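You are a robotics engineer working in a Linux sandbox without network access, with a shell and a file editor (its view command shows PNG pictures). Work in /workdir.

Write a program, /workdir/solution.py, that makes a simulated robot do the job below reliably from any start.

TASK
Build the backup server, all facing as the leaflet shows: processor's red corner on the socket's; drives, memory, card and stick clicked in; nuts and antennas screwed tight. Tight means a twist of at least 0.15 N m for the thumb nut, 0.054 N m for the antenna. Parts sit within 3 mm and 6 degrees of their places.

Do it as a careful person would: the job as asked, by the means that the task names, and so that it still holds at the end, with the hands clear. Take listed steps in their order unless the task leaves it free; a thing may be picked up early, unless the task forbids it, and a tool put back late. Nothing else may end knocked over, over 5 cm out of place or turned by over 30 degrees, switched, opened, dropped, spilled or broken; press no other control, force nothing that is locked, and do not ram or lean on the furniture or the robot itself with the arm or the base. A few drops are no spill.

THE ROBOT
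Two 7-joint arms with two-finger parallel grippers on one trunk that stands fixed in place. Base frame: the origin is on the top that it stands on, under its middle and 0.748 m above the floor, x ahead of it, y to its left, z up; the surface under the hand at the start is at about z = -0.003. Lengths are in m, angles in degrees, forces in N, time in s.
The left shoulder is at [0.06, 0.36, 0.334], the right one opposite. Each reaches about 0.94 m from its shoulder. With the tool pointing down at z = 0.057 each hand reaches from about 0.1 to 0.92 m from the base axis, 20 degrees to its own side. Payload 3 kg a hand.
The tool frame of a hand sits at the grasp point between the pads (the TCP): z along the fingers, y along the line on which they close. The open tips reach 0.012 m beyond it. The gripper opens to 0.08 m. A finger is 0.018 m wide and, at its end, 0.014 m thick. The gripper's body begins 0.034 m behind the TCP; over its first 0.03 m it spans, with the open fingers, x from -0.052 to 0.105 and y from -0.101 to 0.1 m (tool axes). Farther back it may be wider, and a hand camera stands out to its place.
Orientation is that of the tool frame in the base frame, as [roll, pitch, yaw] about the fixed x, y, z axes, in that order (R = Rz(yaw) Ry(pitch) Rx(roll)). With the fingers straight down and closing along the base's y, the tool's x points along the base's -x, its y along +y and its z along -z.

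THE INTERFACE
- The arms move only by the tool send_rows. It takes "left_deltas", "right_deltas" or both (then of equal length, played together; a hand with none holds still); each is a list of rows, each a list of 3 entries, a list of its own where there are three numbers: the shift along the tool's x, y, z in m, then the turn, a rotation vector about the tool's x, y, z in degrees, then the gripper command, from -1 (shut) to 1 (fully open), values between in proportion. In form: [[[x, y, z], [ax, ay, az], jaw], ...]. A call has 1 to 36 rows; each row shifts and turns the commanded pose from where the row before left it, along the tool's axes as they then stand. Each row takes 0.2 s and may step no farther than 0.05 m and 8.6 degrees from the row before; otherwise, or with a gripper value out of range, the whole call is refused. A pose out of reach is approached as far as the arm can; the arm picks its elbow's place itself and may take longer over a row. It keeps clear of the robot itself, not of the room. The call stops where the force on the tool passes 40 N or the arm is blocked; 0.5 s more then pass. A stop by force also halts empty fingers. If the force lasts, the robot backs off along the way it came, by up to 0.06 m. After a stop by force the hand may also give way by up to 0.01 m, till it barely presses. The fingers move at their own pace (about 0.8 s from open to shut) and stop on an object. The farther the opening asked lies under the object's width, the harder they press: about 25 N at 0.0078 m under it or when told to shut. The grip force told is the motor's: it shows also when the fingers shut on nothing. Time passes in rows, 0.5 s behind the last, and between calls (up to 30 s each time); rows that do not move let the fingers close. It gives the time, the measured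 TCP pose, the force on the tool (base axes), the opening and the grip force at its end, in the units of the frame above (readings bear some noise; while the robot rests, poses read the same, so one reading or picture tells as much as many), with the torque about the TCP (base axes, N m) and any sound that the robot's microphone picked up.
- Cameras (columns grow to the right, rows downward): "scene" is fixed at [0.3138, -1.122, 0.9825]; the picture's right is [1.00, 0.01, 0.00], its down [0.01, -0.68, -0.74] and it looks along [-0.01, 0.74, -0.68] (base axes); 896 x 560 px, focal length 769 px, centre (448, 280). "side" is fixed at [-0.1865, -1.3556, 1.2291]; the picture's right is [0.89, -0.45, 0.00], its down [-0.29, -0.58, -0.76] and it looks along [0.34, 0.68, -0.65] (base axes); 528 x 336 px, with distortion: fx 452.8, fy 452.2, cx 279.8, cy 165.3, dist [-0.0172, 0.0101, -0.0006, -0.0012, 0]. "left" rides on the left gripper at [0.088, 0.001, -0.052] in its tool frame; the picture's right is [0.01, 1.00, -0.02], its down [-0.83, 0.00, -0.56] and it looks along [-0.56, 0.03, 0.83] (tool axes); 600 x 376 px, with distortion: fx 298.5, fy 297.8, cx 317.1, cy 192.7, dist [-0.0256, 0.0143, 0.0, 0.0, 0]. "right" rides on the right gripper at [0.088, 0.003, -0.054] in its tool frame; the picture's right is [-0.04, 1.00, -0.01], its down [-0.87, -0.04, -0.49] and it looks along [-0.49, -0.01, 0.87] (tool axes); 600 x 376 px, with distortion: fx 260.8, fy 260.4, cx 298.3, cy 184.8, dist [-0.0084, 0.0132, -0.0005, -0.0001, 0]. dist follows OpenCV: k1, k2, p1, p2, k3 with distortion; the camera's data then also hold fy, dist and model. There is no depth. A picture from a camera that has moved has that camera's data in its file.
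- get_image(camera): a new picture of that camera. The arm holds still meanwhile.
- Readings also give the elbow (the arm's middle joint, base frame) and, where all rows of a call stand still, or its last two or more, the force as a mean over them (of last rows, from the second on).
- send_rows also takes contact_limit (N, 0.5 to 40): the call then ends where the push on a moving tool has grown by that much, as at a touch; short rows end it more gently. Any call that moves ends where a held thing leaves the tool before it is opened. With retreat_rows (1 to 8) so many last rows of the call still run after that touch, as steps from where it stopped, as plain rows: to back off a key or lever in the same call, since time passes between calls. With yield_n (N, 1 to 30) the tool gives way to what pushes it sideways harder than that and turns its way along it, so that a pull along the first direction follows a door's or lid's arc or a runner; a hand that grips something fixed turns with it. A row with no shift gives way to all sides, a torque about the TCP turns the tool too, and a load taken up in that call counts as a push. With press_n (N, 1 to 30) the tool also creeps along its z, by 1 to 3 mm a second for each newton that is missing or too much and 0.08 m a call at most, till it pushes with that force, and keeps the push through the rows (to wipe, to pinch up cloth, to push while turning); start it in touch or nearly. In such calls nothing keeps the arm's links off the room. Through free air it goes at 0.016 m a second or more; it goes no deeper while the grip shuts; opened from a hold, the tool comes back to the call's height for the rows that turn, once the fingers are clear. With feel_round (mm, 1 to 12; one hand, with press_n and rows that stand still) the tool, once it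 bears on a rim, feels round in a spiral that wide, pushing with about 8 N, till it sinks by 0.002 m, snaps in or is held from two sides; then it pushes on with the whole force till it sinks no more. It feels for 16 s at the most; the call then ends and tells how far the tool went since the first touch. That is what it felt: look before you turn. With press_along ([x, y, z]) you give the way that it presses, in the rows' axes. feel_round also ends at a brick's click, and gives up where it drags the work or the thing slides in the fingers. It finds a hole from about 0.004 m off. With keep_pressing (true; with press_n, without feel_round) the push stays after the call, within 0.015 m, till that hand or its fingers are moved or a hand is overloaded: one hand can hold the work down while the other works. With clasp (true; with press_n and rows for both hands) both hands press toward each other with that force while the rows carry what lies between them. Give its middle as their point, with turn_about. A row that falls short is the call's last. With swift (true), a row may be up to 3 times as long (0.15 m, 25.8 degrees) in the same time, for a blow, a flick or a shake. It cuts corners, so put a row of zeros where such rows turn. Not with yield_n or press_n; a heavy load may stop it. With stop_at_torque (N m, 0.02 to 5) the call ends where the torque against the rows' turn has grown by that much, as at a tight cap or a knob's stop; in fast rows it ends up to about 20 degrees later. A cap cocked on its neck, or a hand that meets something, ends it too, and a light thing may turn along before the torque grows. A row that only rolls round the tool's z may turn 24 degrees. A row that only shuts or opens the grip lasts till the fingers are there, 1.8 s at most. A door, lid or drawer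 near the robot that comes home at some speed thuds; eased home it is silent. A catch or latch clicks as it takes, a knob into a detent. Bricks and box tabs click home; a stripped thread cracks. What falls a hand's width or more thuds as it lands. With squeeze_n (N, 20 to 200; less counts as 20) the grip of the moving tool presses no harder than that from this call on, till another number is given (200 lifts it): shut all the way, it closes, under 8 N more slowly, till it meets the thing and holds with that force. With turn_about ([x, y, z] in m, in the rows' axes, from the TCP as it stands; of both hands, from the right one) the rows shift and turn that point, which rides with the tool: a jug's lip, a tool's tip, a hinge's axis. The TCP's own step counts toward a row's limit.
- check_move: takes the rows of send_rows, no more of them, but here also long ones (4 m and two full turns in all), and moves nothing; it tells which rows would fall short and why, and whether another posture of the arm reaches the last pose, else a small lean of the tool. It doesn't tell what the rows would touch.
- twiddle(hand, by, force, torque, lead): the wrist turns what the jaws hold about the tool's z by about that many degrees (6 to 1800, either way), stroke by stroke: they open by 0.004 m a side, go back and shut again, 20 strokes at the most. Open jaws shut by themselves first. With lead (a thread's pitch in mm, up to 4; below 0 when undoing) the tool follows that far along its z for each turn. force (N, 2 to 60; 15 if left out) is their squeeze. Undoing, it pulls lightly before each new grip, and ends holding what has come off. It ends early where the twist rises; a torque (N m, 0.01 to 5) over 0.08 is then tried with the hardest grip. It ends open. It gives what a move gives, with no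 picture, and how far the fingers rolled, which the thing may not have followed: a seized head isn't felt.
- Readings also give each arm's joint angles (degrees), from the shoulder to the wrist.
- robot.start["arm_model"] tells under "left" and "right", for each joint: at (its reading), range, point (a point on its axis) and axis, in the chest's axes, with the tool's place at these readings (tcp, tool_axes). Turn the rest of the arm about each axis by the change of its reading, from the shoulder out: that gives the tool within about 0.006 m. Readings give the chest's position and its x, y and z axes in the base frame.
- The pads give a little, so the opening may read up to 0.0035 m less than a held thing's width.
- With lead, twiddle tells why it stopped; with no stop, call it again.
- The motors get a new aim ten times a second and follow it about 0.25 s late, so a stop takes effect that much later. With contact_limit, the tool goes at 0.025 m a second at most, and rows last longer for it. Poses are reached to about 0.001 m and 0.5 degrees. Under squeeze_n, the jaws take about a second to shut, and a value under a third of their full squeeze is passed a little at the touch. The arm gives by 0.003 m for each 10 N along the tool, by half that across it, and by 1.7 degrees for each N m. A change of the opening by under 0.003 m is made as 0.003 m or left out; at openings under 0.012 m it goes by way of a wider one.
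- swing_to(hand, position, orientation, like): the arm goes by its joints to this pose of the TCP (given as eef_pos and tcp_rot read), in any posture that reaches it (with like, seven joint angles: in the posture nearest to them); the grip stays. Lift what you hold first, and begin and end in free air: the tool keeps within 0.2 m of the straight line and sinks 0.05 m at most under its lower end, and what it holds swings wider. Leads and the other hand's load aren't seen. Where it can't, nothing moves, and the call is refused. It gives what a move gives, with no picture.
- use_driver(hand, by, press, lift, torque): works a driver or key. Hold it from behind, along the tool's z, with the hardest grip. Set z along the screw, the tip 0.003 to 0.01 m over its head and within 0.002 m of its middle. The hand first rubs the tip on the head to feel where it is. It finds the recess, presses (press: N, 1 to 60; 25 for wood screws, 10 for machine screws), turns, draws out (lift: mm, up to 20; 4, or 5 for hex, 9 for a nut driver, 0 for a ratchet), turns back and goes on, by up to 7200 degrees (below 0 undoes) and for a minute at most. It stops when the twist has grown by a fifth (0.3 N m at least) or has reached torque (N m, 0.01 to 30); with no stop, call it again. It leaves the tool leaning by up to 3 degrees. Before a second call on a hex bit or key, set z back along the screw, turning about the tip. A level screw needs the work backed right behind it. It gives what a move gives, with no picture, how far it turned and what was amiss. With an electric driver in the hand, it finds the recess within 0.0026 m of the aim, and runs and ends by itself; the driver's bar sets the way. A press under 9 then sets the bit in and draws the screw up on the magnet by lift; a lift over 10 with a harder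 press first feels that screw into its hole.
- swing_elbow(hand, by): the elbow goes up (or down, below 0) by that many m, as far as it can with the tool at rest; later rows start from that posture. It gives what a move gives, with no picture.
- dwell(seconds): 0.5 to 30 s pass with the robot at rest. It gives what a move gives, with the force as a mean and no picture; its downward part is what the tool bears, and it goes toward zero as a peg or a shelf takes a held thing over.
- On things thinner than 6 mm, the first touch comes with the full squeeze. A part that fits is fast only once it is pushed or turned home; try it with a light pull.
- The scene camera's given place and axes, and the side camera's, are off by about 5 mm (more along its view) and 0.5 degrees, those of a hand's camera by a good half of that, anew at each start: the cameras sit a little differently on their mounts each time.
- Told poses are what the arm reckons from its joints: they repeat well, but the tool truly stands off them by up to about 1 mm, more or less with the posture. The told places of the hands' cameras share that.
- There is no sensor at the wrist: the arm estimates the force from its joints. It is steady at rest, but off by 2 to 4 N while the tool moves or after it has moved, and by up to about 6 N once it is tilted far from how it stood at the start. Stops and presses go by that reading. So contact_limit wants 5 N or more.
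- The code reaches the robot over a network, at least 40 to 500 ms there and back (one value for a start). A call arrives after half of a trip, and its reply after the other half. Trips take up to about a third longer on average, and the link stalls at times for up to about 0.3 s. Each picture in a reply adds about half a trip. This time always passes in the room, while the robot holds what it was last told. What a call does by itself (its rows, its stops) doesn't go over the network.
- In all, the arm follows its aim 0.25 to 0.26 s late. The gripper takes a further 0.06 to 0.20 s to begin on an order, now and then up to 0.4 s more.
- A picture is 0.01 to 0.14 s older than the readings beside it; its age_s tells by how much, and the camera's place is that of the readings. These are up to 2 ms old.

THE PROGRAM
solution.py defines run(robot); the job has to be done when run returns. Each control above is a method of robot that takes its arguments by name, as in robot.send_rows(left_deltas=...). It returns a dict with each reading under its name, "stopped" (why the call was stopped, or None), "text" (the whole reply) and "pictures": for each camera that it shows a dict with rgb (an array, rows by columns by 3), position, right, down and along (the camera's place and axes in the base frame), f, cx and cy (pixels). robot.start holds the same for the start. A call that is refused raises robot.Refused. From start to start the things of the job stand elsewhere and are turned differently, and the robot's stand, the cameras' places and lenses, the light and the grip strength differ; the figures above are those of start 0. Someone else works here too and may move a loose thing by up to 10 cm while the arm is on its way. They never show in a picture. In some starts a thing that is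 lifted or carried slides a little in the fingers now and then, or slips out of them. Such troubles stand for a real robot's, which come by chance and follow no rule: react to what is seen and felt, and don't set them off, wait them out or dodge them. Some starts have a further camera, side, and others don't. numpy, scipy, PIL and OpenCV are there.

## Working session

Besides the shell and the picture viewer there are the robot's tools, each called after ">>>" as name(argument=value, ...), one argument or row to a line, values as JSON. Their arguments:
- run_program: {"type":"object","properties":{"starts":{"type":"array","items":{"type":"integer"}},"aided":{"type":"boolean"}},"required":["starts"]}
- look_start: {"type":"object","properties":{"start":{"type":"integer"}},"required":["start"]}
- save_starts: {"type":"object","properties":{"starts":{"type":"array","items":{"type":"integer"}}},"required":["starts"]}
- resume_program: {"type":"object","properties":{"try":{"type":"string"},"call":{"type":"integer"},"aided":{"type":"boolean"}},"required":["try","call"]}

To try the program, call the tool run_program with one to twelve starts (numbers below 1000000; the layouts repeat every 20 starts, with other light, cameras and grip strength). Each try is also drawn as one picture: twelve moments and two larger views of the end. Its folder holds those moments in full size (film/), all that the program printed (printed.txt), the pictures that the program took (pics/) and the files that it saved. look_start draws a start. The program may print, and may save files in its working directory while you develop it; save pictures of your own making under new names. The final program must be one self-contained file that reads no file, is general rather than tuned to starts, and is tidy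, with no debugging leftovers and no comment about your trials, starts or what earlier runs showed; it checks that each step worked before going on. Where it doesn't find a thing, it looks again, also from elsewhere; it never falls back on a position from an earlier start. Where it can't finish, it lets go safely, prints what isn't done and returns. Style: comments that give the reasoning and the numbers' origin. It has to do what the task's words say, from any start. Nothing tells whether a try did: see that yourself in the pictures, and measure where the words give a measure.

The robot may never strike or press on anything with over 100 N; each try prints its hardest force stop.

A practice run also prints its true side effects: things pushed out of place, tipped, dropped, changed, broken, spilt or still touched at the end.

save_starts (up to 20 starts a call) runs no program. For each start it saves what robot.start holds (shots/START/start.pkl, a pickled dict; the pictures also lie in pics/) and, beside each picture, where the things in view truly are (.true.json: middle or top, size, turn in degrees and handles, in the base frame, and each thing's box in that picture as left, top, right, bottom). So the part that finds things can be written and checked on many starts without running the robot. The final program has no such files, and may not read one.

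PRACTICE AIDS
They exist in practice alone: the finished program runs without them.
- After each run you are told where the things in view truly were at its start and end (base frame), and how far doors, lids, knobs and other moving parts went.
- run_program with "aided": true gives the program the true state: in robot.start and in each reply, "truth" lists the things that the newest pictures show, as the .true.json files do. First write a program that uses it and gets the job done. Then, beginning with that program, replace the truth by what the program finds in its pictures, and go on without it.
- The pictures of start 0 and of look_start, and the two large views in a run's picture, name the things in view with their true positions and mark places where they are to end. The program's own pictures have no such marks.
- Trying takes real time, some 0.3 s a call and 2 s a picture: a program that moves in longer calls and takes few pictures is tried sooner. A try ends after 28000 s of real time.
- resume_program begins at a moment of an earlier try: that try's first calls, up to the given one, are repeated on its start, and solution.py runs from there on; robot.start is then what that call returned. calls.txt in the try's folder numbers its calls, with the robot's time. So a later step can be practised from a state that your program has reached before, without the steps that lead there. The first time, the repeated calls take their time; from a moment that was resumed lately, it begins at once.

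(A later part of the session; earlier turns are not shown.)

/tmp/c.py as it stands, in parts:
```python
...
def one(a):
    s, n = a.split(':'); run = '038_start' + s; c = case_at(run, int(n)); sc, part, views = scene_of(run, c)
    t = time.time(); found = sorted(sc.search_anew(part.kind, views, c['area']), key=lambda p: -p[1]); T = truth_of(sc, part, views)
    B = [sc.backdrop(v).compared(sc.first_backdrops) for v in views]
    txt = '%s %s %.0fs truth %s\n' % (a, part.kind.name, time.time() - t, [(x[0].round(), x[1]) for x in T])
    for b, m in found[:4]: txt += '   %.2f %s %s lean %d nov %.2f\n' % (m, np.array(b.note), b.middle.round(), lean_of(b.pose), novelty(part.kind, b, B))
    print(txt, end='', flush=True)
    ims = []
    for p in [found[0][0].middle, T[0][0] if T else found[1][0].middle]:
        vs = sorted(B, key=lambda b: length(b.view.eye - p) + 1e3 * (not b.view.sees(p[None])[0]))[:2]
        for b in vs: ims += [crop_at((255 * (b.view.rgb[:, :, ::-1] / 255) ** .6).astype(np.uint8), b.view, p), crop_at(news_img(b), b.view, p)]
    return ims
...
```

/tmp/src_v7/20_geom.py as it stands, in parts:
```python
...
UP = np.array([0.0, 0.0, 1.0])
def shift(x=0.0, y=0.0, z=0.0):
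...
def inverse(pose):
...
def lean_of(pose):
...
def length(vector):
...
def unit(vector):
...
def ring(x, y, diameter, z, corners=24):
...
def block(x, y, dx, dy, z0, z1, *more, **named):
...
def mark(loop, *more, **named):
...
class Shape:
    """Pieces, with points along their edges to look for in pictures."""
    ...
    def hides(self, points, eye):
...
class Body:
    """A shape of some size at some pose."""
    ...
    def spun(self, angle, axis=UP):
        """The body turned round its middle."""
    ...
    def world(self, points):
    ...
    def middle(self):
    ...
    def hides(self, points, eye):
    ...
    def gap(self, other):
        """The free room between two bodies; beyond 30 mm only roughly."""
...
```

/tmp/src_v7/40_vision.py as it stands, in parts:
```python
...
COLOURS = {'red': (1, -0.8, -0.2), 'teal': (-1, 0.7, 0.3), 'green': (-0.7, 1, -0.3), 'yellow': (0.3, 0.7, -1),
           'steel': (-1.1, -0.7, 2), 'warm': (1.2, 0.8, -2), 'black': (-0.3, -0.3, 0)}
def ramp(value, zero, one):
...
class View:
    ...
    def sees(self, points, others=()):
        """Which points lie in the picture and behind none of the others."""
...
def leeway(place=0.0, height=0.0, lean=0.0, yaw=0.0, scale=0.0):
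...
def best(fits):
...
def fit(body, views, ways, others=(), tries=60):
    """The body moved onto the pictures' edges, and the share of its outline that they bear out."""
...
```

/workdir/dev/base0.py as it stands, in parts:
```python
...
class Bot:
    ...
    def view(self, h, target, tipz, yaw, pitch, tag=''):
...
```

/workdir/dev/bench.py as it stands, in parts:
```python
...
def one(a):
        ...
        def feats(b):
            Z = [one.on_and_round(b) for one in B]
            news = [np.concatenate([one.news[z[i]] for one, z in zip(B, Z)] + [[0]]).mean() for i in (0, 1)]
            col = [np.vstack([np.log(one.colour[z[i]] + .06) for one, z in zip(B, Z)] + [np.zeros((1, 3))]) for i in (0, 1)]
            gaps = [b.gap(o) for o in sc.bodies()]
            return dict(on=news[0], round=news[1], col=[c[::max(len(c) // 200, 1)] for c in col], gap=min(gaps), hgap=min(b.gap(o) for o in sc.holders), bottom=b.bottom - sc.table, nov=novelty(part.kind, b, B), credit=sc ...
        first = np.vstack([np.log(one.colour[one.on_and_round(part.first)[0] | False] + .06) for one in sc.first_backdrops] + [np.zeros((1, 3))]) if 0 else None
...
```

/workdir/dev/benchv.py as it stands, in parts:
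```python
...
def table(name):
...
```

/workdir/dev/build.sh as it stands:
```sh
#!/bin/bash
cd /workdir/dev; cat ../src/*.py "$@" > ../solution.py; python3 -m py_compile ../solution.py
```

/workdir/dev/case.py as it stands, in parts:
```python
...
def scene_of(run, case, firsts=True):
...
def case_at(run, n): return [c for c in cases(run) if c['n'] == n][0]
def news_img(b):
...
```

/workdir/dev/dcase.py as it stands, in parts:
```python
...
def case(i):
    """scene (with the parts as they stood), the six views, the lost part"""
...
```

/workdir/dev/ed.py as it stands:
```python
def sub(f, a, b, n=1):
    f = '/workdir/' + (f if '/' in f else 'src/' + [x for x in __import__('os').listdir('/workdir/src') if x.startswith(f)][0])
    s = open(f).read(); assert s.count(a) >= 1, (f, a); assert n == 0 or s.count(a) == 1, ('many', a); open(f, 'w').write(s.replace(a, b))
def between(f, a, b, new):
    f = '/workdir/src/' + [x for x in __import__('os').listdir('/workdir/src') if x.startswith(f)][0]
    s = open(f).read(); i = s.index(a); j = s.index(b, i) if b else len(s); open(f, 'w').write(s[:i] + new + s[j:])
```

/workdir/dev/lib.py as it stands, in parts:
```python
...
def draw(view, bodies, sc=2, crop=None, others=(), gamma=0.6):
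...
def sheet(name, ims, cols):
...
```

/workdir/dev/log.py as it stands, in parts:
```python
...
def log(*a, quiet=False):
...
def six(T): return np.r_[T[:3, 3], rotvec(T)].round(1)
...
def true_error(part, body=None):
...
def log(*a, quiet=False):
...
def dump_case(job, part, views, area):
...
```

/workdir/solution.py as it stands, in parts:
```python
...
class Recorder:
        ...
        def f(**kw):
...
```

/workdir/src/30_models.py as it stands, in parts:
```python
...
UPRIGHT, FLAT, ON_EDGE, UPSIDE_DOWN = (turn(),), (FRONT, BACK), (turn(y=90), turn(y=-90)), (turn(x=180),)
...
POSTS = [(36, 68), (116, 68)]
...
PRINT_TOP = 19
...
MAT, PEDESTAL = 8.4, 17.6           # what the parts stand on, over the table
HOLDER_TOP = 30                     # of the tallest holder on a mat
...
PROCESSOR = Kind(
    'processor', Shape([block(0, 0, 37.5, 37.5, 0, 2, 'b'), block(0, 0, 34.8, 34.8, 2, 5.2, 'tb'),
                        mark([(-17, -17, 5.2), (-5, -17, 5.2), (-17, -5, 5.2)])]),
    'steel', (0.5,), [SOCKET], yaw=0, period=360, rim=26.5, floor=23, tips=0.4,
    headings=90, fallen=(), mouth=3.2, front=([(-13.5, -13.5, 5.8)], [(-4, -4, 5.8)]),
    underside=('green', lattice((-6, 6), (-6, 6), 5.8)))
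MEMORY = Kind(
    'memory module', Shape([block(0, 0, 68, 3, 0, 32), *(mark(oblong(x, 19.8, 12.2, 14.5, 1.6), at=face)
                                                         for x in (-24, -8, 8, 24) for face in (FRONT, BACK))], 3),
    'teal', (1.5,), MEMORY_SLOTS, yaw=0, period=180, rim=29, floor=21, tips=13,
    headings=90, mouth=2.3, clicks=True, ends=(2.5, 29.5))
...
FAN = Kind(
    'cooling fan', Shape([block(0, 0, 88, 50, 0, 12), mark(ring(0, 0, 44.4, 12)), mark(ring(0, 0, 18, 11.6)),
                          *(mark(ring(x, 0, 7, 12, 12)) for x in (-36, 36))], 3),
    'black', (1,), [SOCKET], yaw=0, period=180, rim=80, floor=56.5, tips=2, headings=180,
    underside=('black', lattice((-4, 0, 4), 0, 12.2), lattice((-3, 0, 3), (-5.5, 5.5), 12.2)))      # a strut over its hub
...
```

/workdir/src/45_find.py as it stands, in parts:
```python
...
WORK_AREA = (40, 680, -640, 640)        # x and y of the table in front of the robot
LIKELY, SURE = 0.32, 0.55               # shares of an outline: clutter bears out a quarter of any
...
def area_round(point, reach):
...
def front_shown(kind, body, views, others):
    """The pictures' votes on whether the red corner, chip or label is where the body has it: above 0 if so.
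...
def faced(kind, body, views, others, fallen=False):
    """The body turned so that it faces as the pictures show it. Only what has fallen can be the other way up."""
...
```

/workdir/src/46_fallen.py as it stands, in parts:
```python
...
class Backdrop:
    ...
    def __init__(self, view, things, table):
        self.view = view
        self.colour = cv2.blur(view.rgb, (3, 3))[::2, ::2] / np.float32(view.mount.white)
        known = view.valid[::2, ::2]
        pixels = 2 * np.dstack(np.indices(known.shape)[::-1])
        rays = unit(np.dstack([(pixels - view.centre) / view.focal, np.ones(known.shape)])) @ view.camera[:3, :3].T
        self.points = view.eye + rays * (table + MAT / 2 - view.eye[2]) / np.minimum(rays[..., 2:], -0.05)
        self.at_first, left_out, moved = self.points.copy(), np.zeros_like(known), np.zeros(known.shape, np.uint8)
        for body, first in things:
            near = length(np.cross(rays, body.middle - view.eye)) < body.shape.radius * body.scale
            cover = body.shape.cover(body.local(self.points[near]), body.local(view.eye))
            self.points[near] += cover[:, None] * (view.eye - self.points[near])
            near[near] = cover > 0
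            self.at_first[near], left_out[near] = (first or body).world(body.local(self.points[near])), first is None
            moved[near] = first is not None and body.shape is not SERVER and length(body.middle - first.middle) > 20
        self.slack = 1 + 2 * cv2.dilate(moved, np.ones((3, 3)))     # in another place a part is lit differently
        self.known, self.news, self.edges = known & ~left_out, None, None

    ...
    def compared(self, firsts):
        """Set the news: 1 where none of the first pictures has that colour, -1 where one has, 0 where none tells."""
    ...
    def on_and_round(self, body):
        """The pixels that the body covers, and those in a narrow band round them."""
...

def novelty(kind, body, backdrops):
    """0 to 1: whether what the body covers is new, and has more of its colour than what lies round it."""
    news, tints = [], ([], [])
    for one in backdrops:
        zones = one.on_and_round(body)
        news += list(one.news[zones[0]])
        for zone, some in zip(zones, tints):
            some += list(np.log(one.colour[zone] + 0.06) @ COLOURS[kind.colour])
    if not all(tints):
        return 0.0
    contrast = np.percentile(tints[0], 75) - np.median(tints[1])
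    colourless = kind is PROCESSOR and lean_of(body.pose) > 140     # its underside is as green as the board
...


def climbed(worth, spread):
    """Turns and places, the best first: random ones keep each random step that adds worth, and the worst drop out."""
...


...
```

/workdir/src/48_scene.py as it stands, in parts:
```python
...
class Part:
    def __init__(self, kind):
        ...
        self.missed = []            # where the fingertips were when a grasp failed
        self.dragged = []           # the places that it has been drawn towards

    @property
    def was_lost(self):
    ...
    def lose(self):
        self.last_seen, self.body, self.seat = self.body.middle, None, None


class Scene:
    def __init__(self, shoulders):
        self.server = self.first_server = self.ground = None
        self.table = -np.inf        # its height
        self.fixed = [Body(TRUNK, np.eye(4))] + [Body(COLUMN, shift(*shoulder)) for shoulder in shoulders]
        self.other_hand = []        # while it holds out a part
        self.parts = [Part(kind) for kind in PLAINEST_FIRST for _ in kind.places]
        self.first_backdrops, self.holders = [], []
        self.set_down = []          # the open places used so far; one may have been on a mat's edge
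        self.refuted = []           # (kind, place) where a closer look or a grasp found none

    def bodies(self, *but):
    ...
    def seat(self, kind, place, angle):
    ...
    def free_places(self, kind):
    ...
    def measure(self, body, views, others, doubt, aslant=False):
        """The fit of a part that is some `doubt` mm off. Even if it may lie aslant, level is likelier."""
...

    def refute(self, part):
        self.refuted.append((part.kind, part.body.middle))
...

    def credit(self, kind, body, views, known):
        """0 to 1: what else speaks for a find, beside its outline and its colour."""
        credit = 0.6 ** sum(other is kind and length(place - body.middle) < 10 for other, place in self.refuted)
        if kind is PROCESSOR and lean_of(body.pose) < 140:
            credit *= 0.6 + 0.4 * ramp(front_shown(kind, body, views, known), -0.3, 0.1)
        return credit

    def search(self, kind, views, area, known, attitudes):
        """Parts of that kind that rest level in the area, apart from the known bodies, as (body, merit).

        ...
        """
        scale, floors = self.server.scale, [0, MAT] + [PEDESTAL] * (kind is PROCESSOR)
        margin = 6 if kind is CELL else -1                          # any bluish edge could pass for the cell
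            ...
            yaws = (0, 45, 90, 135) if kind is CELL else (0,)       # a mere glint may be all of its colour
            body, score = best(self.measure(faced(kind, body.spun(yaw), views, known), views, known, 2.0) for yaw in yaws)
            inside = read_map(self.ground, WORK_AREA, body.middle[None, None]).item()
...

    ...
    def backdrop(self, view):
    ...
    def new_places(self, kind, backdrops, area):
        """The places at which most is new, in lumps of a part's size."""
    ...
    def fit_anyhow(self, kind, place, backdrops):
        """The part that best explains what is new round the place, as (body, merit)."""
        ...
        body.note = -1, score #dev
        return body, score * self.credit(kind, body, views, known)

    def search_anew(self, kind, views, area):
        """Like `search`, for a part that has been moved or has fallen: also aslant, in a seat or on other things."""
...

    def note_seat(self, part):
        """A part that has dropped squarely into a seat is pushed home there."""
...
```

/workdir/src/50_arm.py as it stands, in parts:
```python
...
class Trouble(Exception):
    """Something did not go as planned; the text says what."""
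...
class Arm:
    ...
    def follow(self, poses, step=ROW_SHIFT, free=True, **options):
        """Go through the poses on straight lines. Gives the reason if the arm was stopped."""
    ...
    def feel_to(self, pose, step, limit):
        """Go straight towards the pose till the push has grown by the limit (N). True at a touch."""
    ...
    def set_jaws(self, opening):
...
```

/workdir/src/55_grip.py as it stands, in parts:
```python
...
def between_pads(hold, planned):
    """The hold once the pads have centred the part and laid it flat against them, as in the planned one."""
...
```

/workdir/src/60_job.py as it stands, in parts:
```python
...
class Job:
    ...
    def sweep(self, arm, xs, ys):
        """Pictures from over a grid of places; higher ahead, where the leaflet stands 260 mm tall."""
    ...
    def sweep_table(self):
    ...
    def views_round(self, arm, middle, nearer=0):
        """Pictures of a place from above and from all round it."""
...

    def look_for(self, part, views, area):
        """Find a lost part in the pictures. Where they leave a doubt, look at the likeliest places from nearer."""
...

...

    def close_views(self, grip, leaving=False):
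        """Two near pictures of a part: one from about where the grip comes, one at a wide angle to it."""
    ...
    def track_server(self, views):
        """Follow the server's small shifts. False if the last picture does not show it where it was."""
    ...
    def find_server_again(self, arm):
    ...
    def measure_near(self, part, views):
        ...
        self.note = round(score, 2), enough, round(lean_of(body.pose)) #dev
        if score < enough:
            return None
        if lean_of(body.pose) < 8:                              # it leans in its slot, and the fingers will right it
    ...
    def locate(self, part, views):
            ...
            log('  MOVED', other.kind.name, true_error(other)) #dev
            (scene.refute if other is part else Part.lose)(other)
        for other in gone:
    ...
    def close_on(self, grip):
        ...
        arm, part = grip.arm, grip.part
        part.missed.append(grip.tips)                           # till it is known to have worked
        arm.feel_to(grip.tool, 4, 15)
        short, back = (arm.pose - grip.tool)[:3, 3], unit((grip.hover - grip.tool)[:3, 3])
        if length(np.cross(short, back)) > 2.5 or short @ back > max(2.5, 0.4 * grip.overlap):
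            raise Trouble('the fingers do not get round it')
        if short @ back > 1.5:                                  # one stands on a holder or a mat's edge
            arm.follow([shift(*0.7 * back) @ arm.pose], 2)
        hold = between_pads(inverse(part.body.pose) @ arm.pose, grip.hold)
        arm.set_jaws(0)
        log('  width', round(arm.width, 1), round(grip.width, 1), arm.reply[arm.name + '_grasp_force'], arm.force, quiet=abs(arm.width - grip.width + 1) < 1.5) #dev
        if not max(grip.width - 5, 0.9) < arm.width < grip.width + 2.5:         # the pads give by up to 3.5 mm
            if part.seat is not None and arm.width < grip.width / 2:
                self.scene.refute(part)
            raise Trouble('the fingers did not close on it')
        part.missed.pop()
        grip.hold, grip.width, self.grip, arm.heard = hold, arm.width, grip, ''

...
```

```bash
cd /workdir && cat > /tmp/e.py <<'E'
exec(open('/workdir/dev/ed.py').read())
between('46', "def novelty(", "def climbed(", '''def novelty(kind, body, backdrops, unchanged):
    """0 to 1: whether what the body covers is new and has the part's colour, unlike what lies round it.

    Where a part is expected, a faint change is enough, and `unchanged` is the credit for none at all.
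    """
    news, tints = ([], []), ([], [])
    for one in backdrops:
        for zone, new, tint in zip(one.on_and_round(body), news, tints):
            new += list(one.news[zone])
            tint += list(np.log(one.colour[zone] + 0.06) @ COLOURS[kind.colour])
    if not all(news):
        return 0.0
    (on, around), contrast = map(np.mean, news), np.percentile(tints[0], 75) - np.median(tints[1])
    colourless = kind is PROCESSOR and lean_of(body.pose) > 140     # its underside is as green as the board
    credit = ramp(on, -0.8, 0.2) * (0.6 + 0.4 * max(ramp(contrast, 0, 0.2), colourless))
    return (np.interp(on, (-1, -0.5), (unchanged, 1)) if unchanged else credit) * np.interp(around, (-0.4, 0.2), (1, 0.6))


''')
between('48', "    def search_anew(", "    def note_seat", '''    def search_anew(self, part, views, area):
        """Like `search`, for a part that has been moved or has fallen: also aslant, in a seat or on other things."""
        if len(views) < 2:
            return []
        kind, known, seated = part.kind, self.bodies(), []
        backdrops = [self.backdrop(view).compared(self.first_backdrops) for view in views]
        for place in self.free_places(kind):
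            home = Body(kind.shape, self.server.pose @ self.seat(kind, place, 0), self.server.scale)
            body, score = fit(faced(kind, home, views, known, True), views, leeway(0.4, 2, 1.5, 0.5), known)
            seated.append((body, score * self.credit(kind, body, views, known)))
            body.note = -2, score #dev
        resting_level = self.search(kind, views, area, known, UPRIGHT + kind.fallen)    # maybe back at its first place
        anyhow = [self.fit_anyhow(kind, place, backdrops) for place in self.new_places(kind, backdrops, area)]
        return [(body, merit * novelty(kind, body, backdrops, unchanged) * part.odds(body.middle))
                for found, unchanged in ((seated, 0.3), (resting_level, 0.75), (anyhow, 0)) for body, merit in found]

''')
sub('48', """        return body, score * self.credit(kind, body, views, known)

    def search_anew""", """        afloat = min(body.bottom - self.table - MAT, *(body.gap(other) for other in known + self.holders))
        return body, score * self.credit(kind, body, views, known) * np.interp(afloat, (5, 15), (1, 0.4))

    def search_anew""")
between('48', "    def refute(", "    def search(", '''    @staticmethod
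    def credit(kind, body, views, known):
        """Its pedestal and its socket are squares, too, so the processor has to show its red corner."""
        if kind is PROCESSOR and lean_of(body.pose) < 140:
            return np.interp(front_shown(kind, body, views, known), (-0.3, 0.1), (0.6, 1))
        return 1.0

''')
sub('48', "        self.refuted = []           # (kind, place) where a closer look or a grasp found none\n", "")
sub('48', "        self.dragged = []           # the places that it has been drawn towards\n", "        self.dragged = []           # the places that it has been drawn towards\n        self.refuted = []           # the places where a closer look or a grasp did not find it\n")
sub('48', """self.body.middle, None, None
""", """self.body.middle, None, None

    def refute(self):
        self.refuted.append(self.body.middle)
        self.lose()

    def odds(self, place):
        \"\"\"0 to 1: how far a place is to be believed. Few things bounce or roll farther than 100 mm.\"\"\"
        near = np.interp(length((place - self.last_seen)[:2]), (80, 220), (1, 0.8)) if self.was_lost else 1
        return near * 0.8 ** sum(length(place - other) < 12 for other in self.refuted)
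""")
sub('60', "(scene.refute if other is part else Part.lose)(other)", "(other.refute if other is part else other.lose)()")
between('60', "    def look_for(", "    def close_views", '''    def look_for(self, part, views, area, enough):
        """Find a lost part in the pictures. Where they leave a doubt, look at the likeliest places from nearer."""
        scene, kind, asked = self.scene, part.kind, []
        of_server = sorted(views, key=lambda view: view.sees(scene.server.corners).mean())[-4:]
        if views and of_server[-1].sees(scene.server.corners).mean() > 0.5 and not self.track_server(of_server):
            self.find_server_again(self.working)
        dump_case(self, part, views, area) #dev
        found = scene.search_anew(part, views, area)
        hints = [(body.middle, merit) for body, merit in found]
        if part.was_lost:
            hints.append((np.r_[part.last_seen[:2], scene.table + HOLDER_TOP], 0.45))
        for place, merit in sorted(hints, key=lambda hint: -hint[1]):
            if best(found)[1] < min(SURE, merit + 0.25) and len(asked) < 3 and all(length(place - other) > 50 for other in asked):
                log('  closer', round(merit, 2), place.round()) #dev
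                asked.append(place)
                near = self.views_round(self.arms[int(place[1] < 0)], place, 50)
                shown = near + sorted(views, key=lambda view: length(view.eye - place))[:6 - len(near)]
                dump_case(self, part, shown, area_round(place, kind.shape.radius + 50)) #dev
                found = [pair for pair in found if length(pair[0].middle - place) > 30]
                found += scene.search_anew(part, shown, area_round(place, kind.shape.radius + 50))
                views = views + near
        body, merit = best(found)
        if merit > enough:
            part.body = faced(kind, body, views, scene.bodies(), True)
            scene.note_seat(part)
        log('  found', kind.name, round(merit, 2), 'SEAT' * (part.seat is not None), body and (np.array(body.note), six(body.pose), true_error(part, body))) #dev

    def look_again(self, part):
        """Look for a part round the place where it was last, and then over the whole table."""
        if part.was_lost:
            x, y = np.clip(part.last_seen[0], 260, 440), part.last_seen[1]
            views = self.sweep(self.arms[int(y < 0)], (x - 70, x + 70), (y - 90, y, y + 90))
            self.look_for(part, views, area_round(part.last_seen, 220), LIKELY)
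        if part.body is None:
            self.look_for(part, self.sweep_table(), WORK_AREA, 0.6 * LIKELY)    # near pictures will check on that
        if part.body is None:
            raise Trouble('it is nowhere to be seen')

''')
between('60', "        part.missed.append(grip.tips) ", "        grip.hold, grip.width, self.grip", '''        part.missed.append(grip.tips)                           # till it is known to have worked
        arm.feel_to(grip.tool, 4, 15)
        short, back = (arm.pose - grip.tool)[:3, 3], unit((grip.hover - grip.tool)[:3, 3])
        if length(np.cross(short, back)) > 2.5 or short @ back > max(2.5, 0.4 * grip.overlap):
            raise Trouble('the fingers do not get round it')
        if short @ back > 1.5:                                  # one stands on a holder or a mat's edge
            arm.follow([shift(*0.7 * back) @ arm.pose], 2)
        hold = between_pads(inverse(part.body.pose) @ arm.pose, grip.hold)
        arm.set_jaws(0)
        log('  width', round(arm.width, 1), round(grip.width, 1), arm.reply[arm.name + '_grasp_force'], arm.force, quiet=abs(arm.width - grip.width + 1) < 1.5) #dev
        if not max(grip.width - 5, 0.9) < arm.width < grip.width + 2.5:         # the pads give by up to 3.5 mm
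            if (part.seat is not None or part.was_lost) and arm.width < grip.width / 3 and not self.scene.other_hand:
                part.refute()
            raise Trouble('the fingers did not close on it')
        part.missed.pop()
''')
between('30', "    'cooling fan', Shape(", "    'black', (1,)", """    'cooling fan', Shape([block(0, 0, 88, 50, 0, 12), *(mark(ring(x, 0, size, 0, 12 if x else 24), at=face)
                                                        for x, size in ((0, 44.4), (0, 18), (-36, 7), (36, 7))
                                                        for face in (shift(z=12), *UPSIDE_DOWN))], 3),
""")
E
python3 /tmp/e.py; grep -n "^def ring" -A4 src/20_geom.py; sed -i 's/sc.search_anew(part.kind,/sc.search_anew(part,/; s/novelty(part.kind, b, B)/novelty(part.kind, b, B, 0)/' /tmp/c.py dev/bench.py; python3 /tmp/c.py 145:549 145:654 151:141 151:156 143:878 143:893 | sed 's/array//g; s/  */ /g'
```

```text
72:def ring(x, y, diameter, z, corners=24):
73-    angle = np.arange(corners) * 2 * np.pi / corners
74-    return np.c_[x + diameter / 2 * np.cos(angle), y + diameter / 2 * np.sin(angle), np.full(corners, z)]
75-
76-
145:549 coin cell 11s truth [(([312., 98., -8.]), 90)]
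 0.32 [-1. 0.61] [311. 95. 11.] lean 28 nov 0.56
 0.30 [-1. 0.56] [374. -11. 16.] lean 89 nov 0.60
 0.22 [-1. 0.38] [280. -45. 7.] lean 89 nov 0.60
 0.19 [-2. 0.29] [353. 35. 15.] lean 5 nov 0.65
145:654 coin cell 12s truth [(([313., 98., -8.]), 90)]
 0.26 [-1. 0.44] [312. 92. 12.] lean 9 nov 0.60
 0.26 [-1. 0.43] [312. 92. 12.] lean 23 nov 0.60
 0.23 [-1. 0.38] [363. 26. 22.] lean 90 nov 0.60
 0.16 [-2. 0.24] [351. 35. 19.] lean 2 nov 0.47
151:156 processor 14s truth [(([218., -6., 25.]), 0)]
 0.26 [-1. 0.46] [217. -7. 26.] lean 0 nov 0.56
 0.26 [-1. 0.46] [217. -7. 26.] lean 0 nov 0.56
 0.09 [-2. 0.26] [193. -95. 15.] lean 1 nov 0.00
 0.02 [-1. 0.11] [209. -0. 128.] lean 90 nov 0.40
151:141 processor 18s truth [(([218., -6., 25.]), 0)]
 0.31 [-1. 0.33] [216. 6. 29.] lean 90 nov 1.00
 0.18 [-1. 0.3] [219. 11. 29.] lean 90 nov 0.59
 0.17 [-1. 0.43] [127. 233. 62.] lean 103 nov 0.66
 0.13 [-1. 0.45] [127. 220. 63.] lean 104 nov 0.54
143:878 cooling fan 13s truth [(([255., -22., 48.]), 175)]
 0.16 [-2. 0.38] [208. -66. 41.] lean 3 nov 0.00
 0.15 [-1. 0.22] [274. -38. 36.] lean 0 nov 0.68
 0.00 [-1. 0.65] [ 388. -301. 33.] lean 90 nov 0.00
 0.00 [-1. 0.37] [ 289. -296. 49.] lean 89 nov 0.00
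143:893 cooling fan 17s truth [(([255., -22., 48.]), 175)]
 0.17 [-1. 0.2] [264. -40. 32.] lean 0 nov 0.82
 0.16 [-1. 0.21] [263. -37. 31.] lean 89 nov 0.77
 0.16 [-1. 0.2] [264. -40. 32.] lean 0 nov 0.82
 0.15 [-2. 0.28] [211. -66. 49.] lean 2 nov 0.00
```

View /workdir/v/a.png

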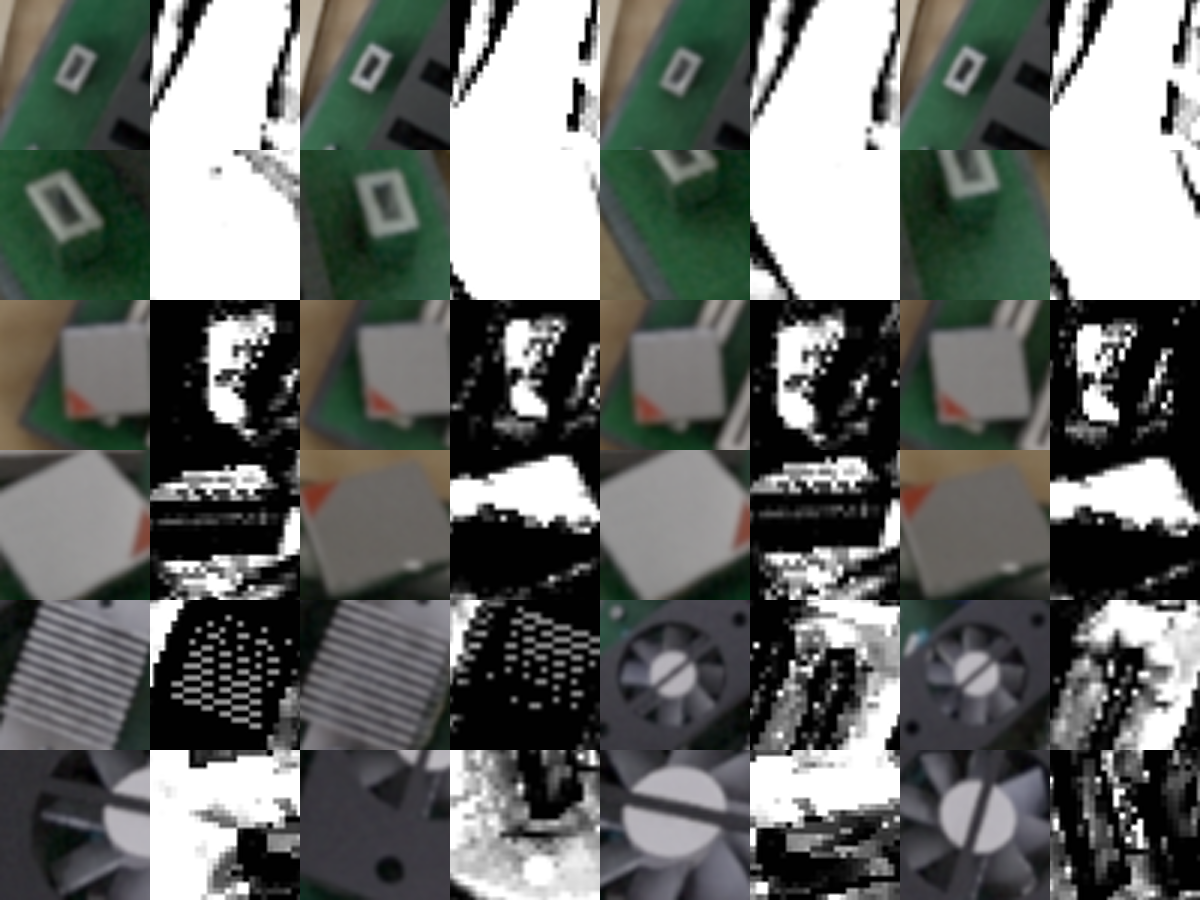

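```bash
cd /workdir && grep -n "PRINT_TOP =\|PRINT_TOP," src/30_models.py | head -2; cat > /tmp/e.py <<'E'
exec(open('/workdir/dev/ed.py').read())
sub('46', "1 + 2 * cv2.dilate(moved", "1 + cv2.dilate(moved")
sub('48', "    def search(self, kind, views, area, known, attitudes):", "    def search(self, kind, views, area, known, attitudes, floors=None):")
sub('48', "self.server.scale, [0, MAT] + [PEDESTAL] * (kind is PROCESSOR)", "self.server.scale, floors or [0, MAT] + [PEDESTAL] * (kind is PROCESSOR)")
sub('48', "self.measure(faced(kind, body.spun(yaw), views, known), views, known, 2.0)", "self.measure(faced(kind, body.spun(yaw), views, known), views, known, 2.0)")
sub('48', """self.new_places(kind, backdrops, area)]
""", """self.new_places(kind, backdrops, area)]
        if kind in (PROCESSOR, FAN):        # flat on the board, its slots or its modules, these look much as those do
            anyhow += self.search(kind, views, area, known, UPRIGHT, [PRINT_TOP + 2, MEMORY.rim + 1, FAN.floor - 2])
""")
between('60', "    def look_for(", "        scene, kind, asked", '''    def likeliest(self, part, views, area):
        """A lost part as (body, merit). Where the pictures leave a doubt, look at the likeliest places from nearer."""
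''')
between('60', "        if merit > enough:", "    def close_views", '''        log('  found', kind.name, round(merit, 2), body and (np.array(body.note), six(body.pose), true_error(part, body))) #dev
        return body and faced(kind, body, views, scene.bodies(), True), merit

    def look_again(self, part):
        """Look for a part round the place where it was last, and then over the whole table."""
        found = []
        if part.was_lost:
            x, y = np.clip(part.last_seen[0], 260, 440), part.last_seen[1]
            views = self.sweep(self.arms[int(y < 0)], (x - 70, x + 70), (y - 90, y, y + 90))
            found.append(self.likeliest(part, views, area_round(part.last_seen, 220)))
        if best(found)[1] < LIKELY:
            found.append(self.likeliest(part, self.sweep_table(), WORK_AREA))
        if best(found)[1] < 0.6 * LIKELY:                       # near pictures will check on a weak find
            raise Trouble('it is nowhere to be seen')
        part.body = best(found)[0]
        self.scene.note_seat(part)
        if part.seat is not None: log('  SEAT') #dev

''')
E
python3 /tmp/e.py; sed -i 's/found\[:4\]/found[:2]/' /tmp/c.py; python3 /tmp/c.py 151:141 151:156 143:878 143:893 143:953 144:742 145:475 151:1309 142:820 147:1683 147:1213 158:721 | sed 's/array//g; s/  */ /g'
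```

```text
17:PRINT_TOP = 19
26:    return [block(*place, *outer, PRINT_TOP, top, edges=edges), mark(oblong(*place, *mouth, top))]
151:156 processor 14s truth [(([218., -6., 25.]), 0)]
 0.26 [-1. 0.46] [217. -7. 26.] lean 0 nov 0.56
 0.26 [-1. 0.46] [217. -7. 26.] lean 0 nov 0.56
151:141 processor 19s truth [(([218., -6., 25.]), 0)]
 0.31 [-1. 0.33] [216. 6. 29.] lean 90 nov 1.00
 0.18 [-1. 0.3] [219. 11. 29.] lean 90 nov 0.59
143:878 cooling fan 14s truth [(([255., -22., 48.]), 175)]
 0.18 [-1. 0.23] [261. -38. 31.] lean 89 nov 0.78
 0.18 [-2. 0.38] [208. -66. 41.] lean 3 nov 0.00
143:893 cooling fan 11s truth [(([255., -22., 48.]), 175)]
 0.40 [-1. 0.55] [254. -22. 47.] lean 175 nov 0.71
 0.17 [-2. 0.28] [211. -66. 49.] lean 2 nov 0.01
144:742 coin cell 11s truth [(([242., 273., 15.]), 138)]
 0.50 [0.33 0.5 ] [234. 271. 9.] lean 0 nov 0.37
 0.38 [0.29 0.38] [236. 275. 16.] lean 0 nov 0.30
143:953 cooling fan 22s truth [(([242., 2., 49.]), 179)]
 0.33 [-1. 0.64] [242. 2. 48.] lean 180 nov 0.52
 0.33 [-1. 0.64] [242. 2. 48.] lean 179 nov 0.52
145:475 coin cell 11s truth [(([305., 93., 0.]), 82)]
 0.51 [-1. 0.61] [342. -65. 27.] lean 89 nov 1.00
 0.43 [0.42 0.52] [305. 93. -1.] lean 0 nov 0.00
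151:1309 coin cell 12s truth [(([158., 160., 12.]), 0)]
 0.60 [0.64 0.6 ] [158. 160. 12.] lean 0 nov 0.31
 0.51 [0.3 0.53] [154. 160. 5.] lean 0 nov 0.22
142:820 coin cell 11s truth [(([283., 289., 16.]), 3)]
 0.62 [0.39 0.62] [283. 290. 15.] lean 0 nov 0.39
 0.41 [0.16 0.6 ] [325. 388. 8.] lean 0 nov 0.15
147:1683 antenna 24s truth [(([356., -13., 78.]), 26)]
 0.29 [-1. 0.56] [ 239. -259. 20.] lean 89 nov 0.64
 0.22 [0.17 0.48] [482. 173. -0.] lean 90 nov 0.00
147:1213 cooling fan 22s truth [(([207., 86., 9.]), 160)]
 0.63 [-1. 0.63] [207. 86. 8.] lean 160 nov 1.00
 0.11 [-2. 0.29] [292. 105. 63.] lean 0 nov 0.00
158:721 cooling fan 20s truth []
 0.65 [-1. 0.66] [412. 60. -3.] lean 179 nov 1.00
 0.12 [-2. 0.32] [414. -27. 43.] lean 173 nov 0.00
```

```bash
cd /workdir && cat > /tmp/e.py <<'E'
exec(open('/workdir/dev/ed.py').read())
sub('48', "known, attitudes, floors=None):", "known, attitudes):")
sub('48', "floors or [0, MAT]", "[0, MAT]")
between('48', "        if kind in (PROCESSOR, FAN):        # flat", "        return [(body, merit * novelty", "")
E
python3 /tmp/e.py; cat > /tmp/h.py <<'E'
exec(open('/workdir/dev/case.py').read())
c = case_at('038_start147', 1683); sc, part, views = scene_of('038_start147', c)
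B = [sc.backdrop(v).compared(sc.first_backdrops) for v in views]
print(part.last_seen, sc.new_places(part.kind, B, c['area']).tolist(), [sc.server.world(np.r_[p, 30]).round() for p in POSTS])
b, s = sc.fit_anyhow(part.kind, np.array([356, -13, 78.]), B); print(b.middle, lean_of(b.pose), s, novelty(part.kind, b, B, 0))
ims = []
for one in B[2:4]: ims += [draw(one.view, [b], 1), news_img(one)[::-1, ::-1]]
sheet('a', ims, 2)
E
python3 /tmp/h.py
```

```text
[376.26 -24.16 200.81] [[294.26241158241703, 79.84016600241392, 20.65533836159778], [354.26241158241703, 31.840166002413923, 44.655338361597785], [306.26241158241703, -136.15983399758608, -3.3446616384022176], [252.26241158241703, -130.15983399758608, -3.3446616384022176], [366.26241158241703, -16.159833997586077, 50.655338361597785], [240.26241158241703, -244.15983399758608, -3.3446616384022176]] [array([376., -24.,  25.]), array([ 361., -106.,   25.])]
[355.9  -13.44  77.27] 24.53407942390722 0.25190002229363767 0.796187746524811
```

View /workdir/v/a.png

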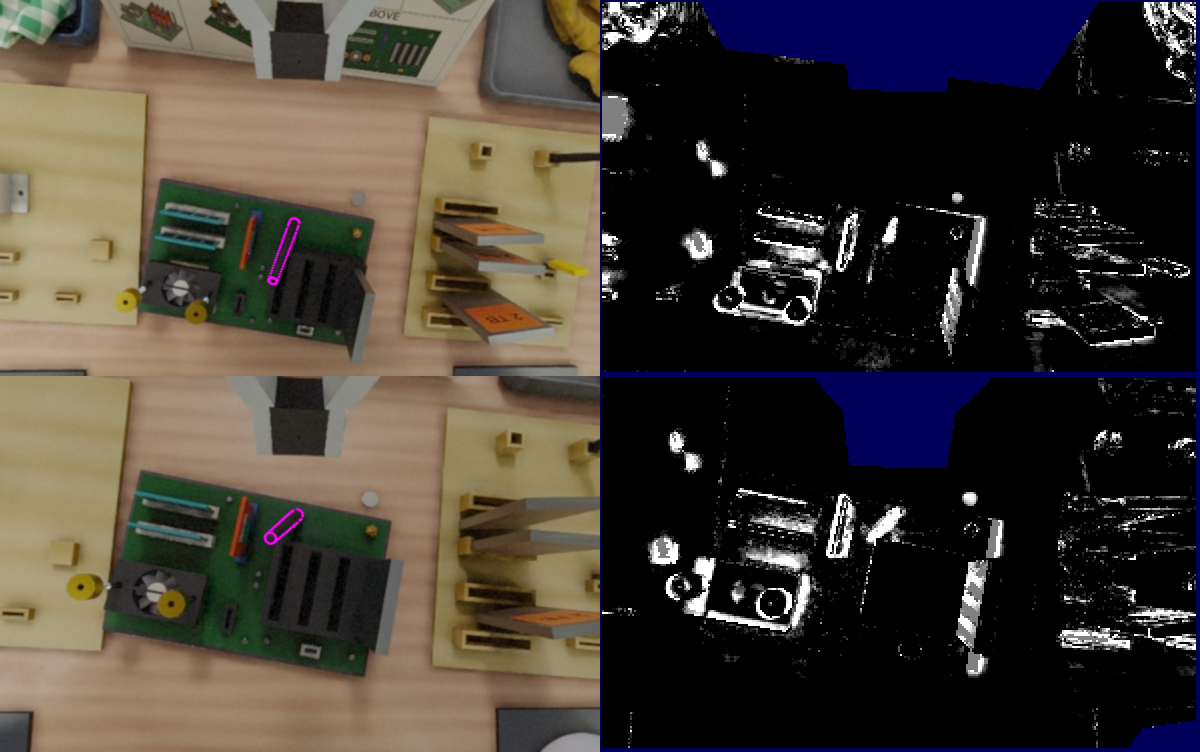

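```bash
cd /workdir && cat > /tmp/e.py <<'E'
exec(open('/workdir/dev/ed.py').read())
between('48', "    @staticmethod\n    def credit", "    def search(", '''    def credit(self, kind, body, views, known):
        """A factor for the share of a part's outline that shows."""
        if kind is PROCESSOR and lean_of(body.pose) < 140:      # pedestal and socket are squares, too
            return np.interp(front_shown(kind, body, views, known), (-0.3, 0.1), (0.6, 1))
        black_on_dark = kind.colour == 'black' and self.server.hides(body.middle[None], -1e4 * UP)[0]
        return 1.3 if black_on_dark else 1.0

''')
sub('60', "        if score < enough:\n            return None", "        if score * scene.credit(kind, body, views, others) ** part.was_lost < enough:\n            return None")
sub('60', "        if score * scene.credit(kind, body, views, others) ** part.was_lost < enough:", "        if score * max(scene.credit(kind, body, views, others), 1) < enough:")
E
python3 /tmp/e.py; cat dev/ck.sh | head -5; head -c 600 dev/chk.py; bash dev/build.sh rec.py log.py; python3 dev/chk.py 2>&1 | tail -5; python3 /tmp/h.py | tail -1; cp -r src /tmp/src_v8
```

```text
#!/bin/bash
python3 /workdir/dev/chk.py $1 $2 $3 400 | sed -e 's/hand would fall short: row [0-9, ]*//' -e 's/no clear posture reaches the last pose from here/NOPOST/' -e 's/the arm would meet/meet/' -e 's/it does with the tool turned by/turn/' -e 's/degrees//g' -e 's/about the base axes//' -e 's/every row is in reach/ok/' -e 's/  */ /g' -e 's/\[ /[/g' -e 's/\. / /g' -e 's/\.\]/]/g' -e 's/the force on the tool changed by as much as.*/touch/' -e 's/ (\(left\|right\) hand)://' | grep -v ' img$' | cut -c1-${4:-140}
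import pickle,sys,re
import numpy as np
run,a,b=sys.argv[1],int(sys.argv[2]),int(sys.argv[3])
f=open('/workdir/runs/%s/rec.pk'%run,'rb'); n=-1
while True:
    try: name,kw,rep=pickle.load(f)
    except EOFError: break
    if isinstance(rep,dict): n+=1
    if n>b: break
    if n>=a:
        if not isinstance(rep,dict): print(n,name,rep[:200]); continue
        if name=='check_move':
            h=list(kw)[0]; print(n,'chk',h[0],len(kw[h]),rep['text'][:int(sys.argv[4]) if len(sys.argv)>4 else 260].replace('\n',' '))
        elif name=='get_image': print(n,'img')
        else:
            h=kw.geTraceback (most recent call last):
  File "/workdir/dev/chk.py", line 3, in <module>
    run,a,b=sys.argv[1],int(sys.argv[2]),int(sys.argv[3])
            ~~~~~~~~^^^
IndexError: list index out of range
[355.9  -13.44  77.27] 24.53407942390722 0.327470028981729 0.796187746524811
```

```bash
cd /workdir && cat > dev/names.py <<'E'
import dis, builtins, ast, re
src = open('/workdir/solution.py').read(); G = {}; code = compile(src, 's', 'exec'); exec(code, G)
used = set()
def walk(c):
    for i in dis.get_instructions(c):
        if i.opname in ('LOAD_GLOBAL', 'LOAD_NAME'): used.add(i.argval)
        if i.opname == 'LOAD_GLOBAL' and i.argval not in G and not hasattr(builtins, i.argval): print('UNDEFINED', i.argval, c.co_name)
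    for k in c.co_consts:
        if hasattr(k, 'co_code'): walk(k)
walk(code)
print('unused', [n for n in G if n not in used and not n.startswith('__') and n != 'run'])
T = ast.parse(src)
defined = {n.name for n in ast.walk(T) if isinstance(n, ast.FunctionDef)} | {n.attr for n in ast.walk(T) if isinstance(n, ast.Attribute) and isinstance(n.ctx, ast.Store)} | {n.target.id for n in ast.walk(T) if isinstance(n, ast.AnnAssign)}
loads = [n for n in ast.walk(T) if isinstance(n, ast.Attribute) and isinstance(n.ctx, ast.Load)]
print('attrs', {n.attr for n in loads if n.attr not in defined and re.search(r'(self|scene|part|arm|grip|kind|body|view|other)$', ast.unparse(n.value))})
print('unused methods', [f.name for c in ast.walk(T) if isinstance(c, ast.ClassDef) for f in c.body if isinstance(f, ast.FunctionDef) and f.name not in {n.attr for n in loads} and not f.name.startswith('_')])
E
python3 dev/names.py
```

```text
UNDEFINED REC fill
UNDEFINED REC start_log
UNDEFINED REC log
UNDEFINED LOG log
UNDEFINED REC true_error
UNDEFINED REC log
UNDEFINED REC run
UNDEFINED REC note_truth
UNDEFINED REC build_
UNDEFINED REC dump_case
UNDEFINED REC alook_
unused ['_time']
attrs {'sum'}
unused methods []
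```

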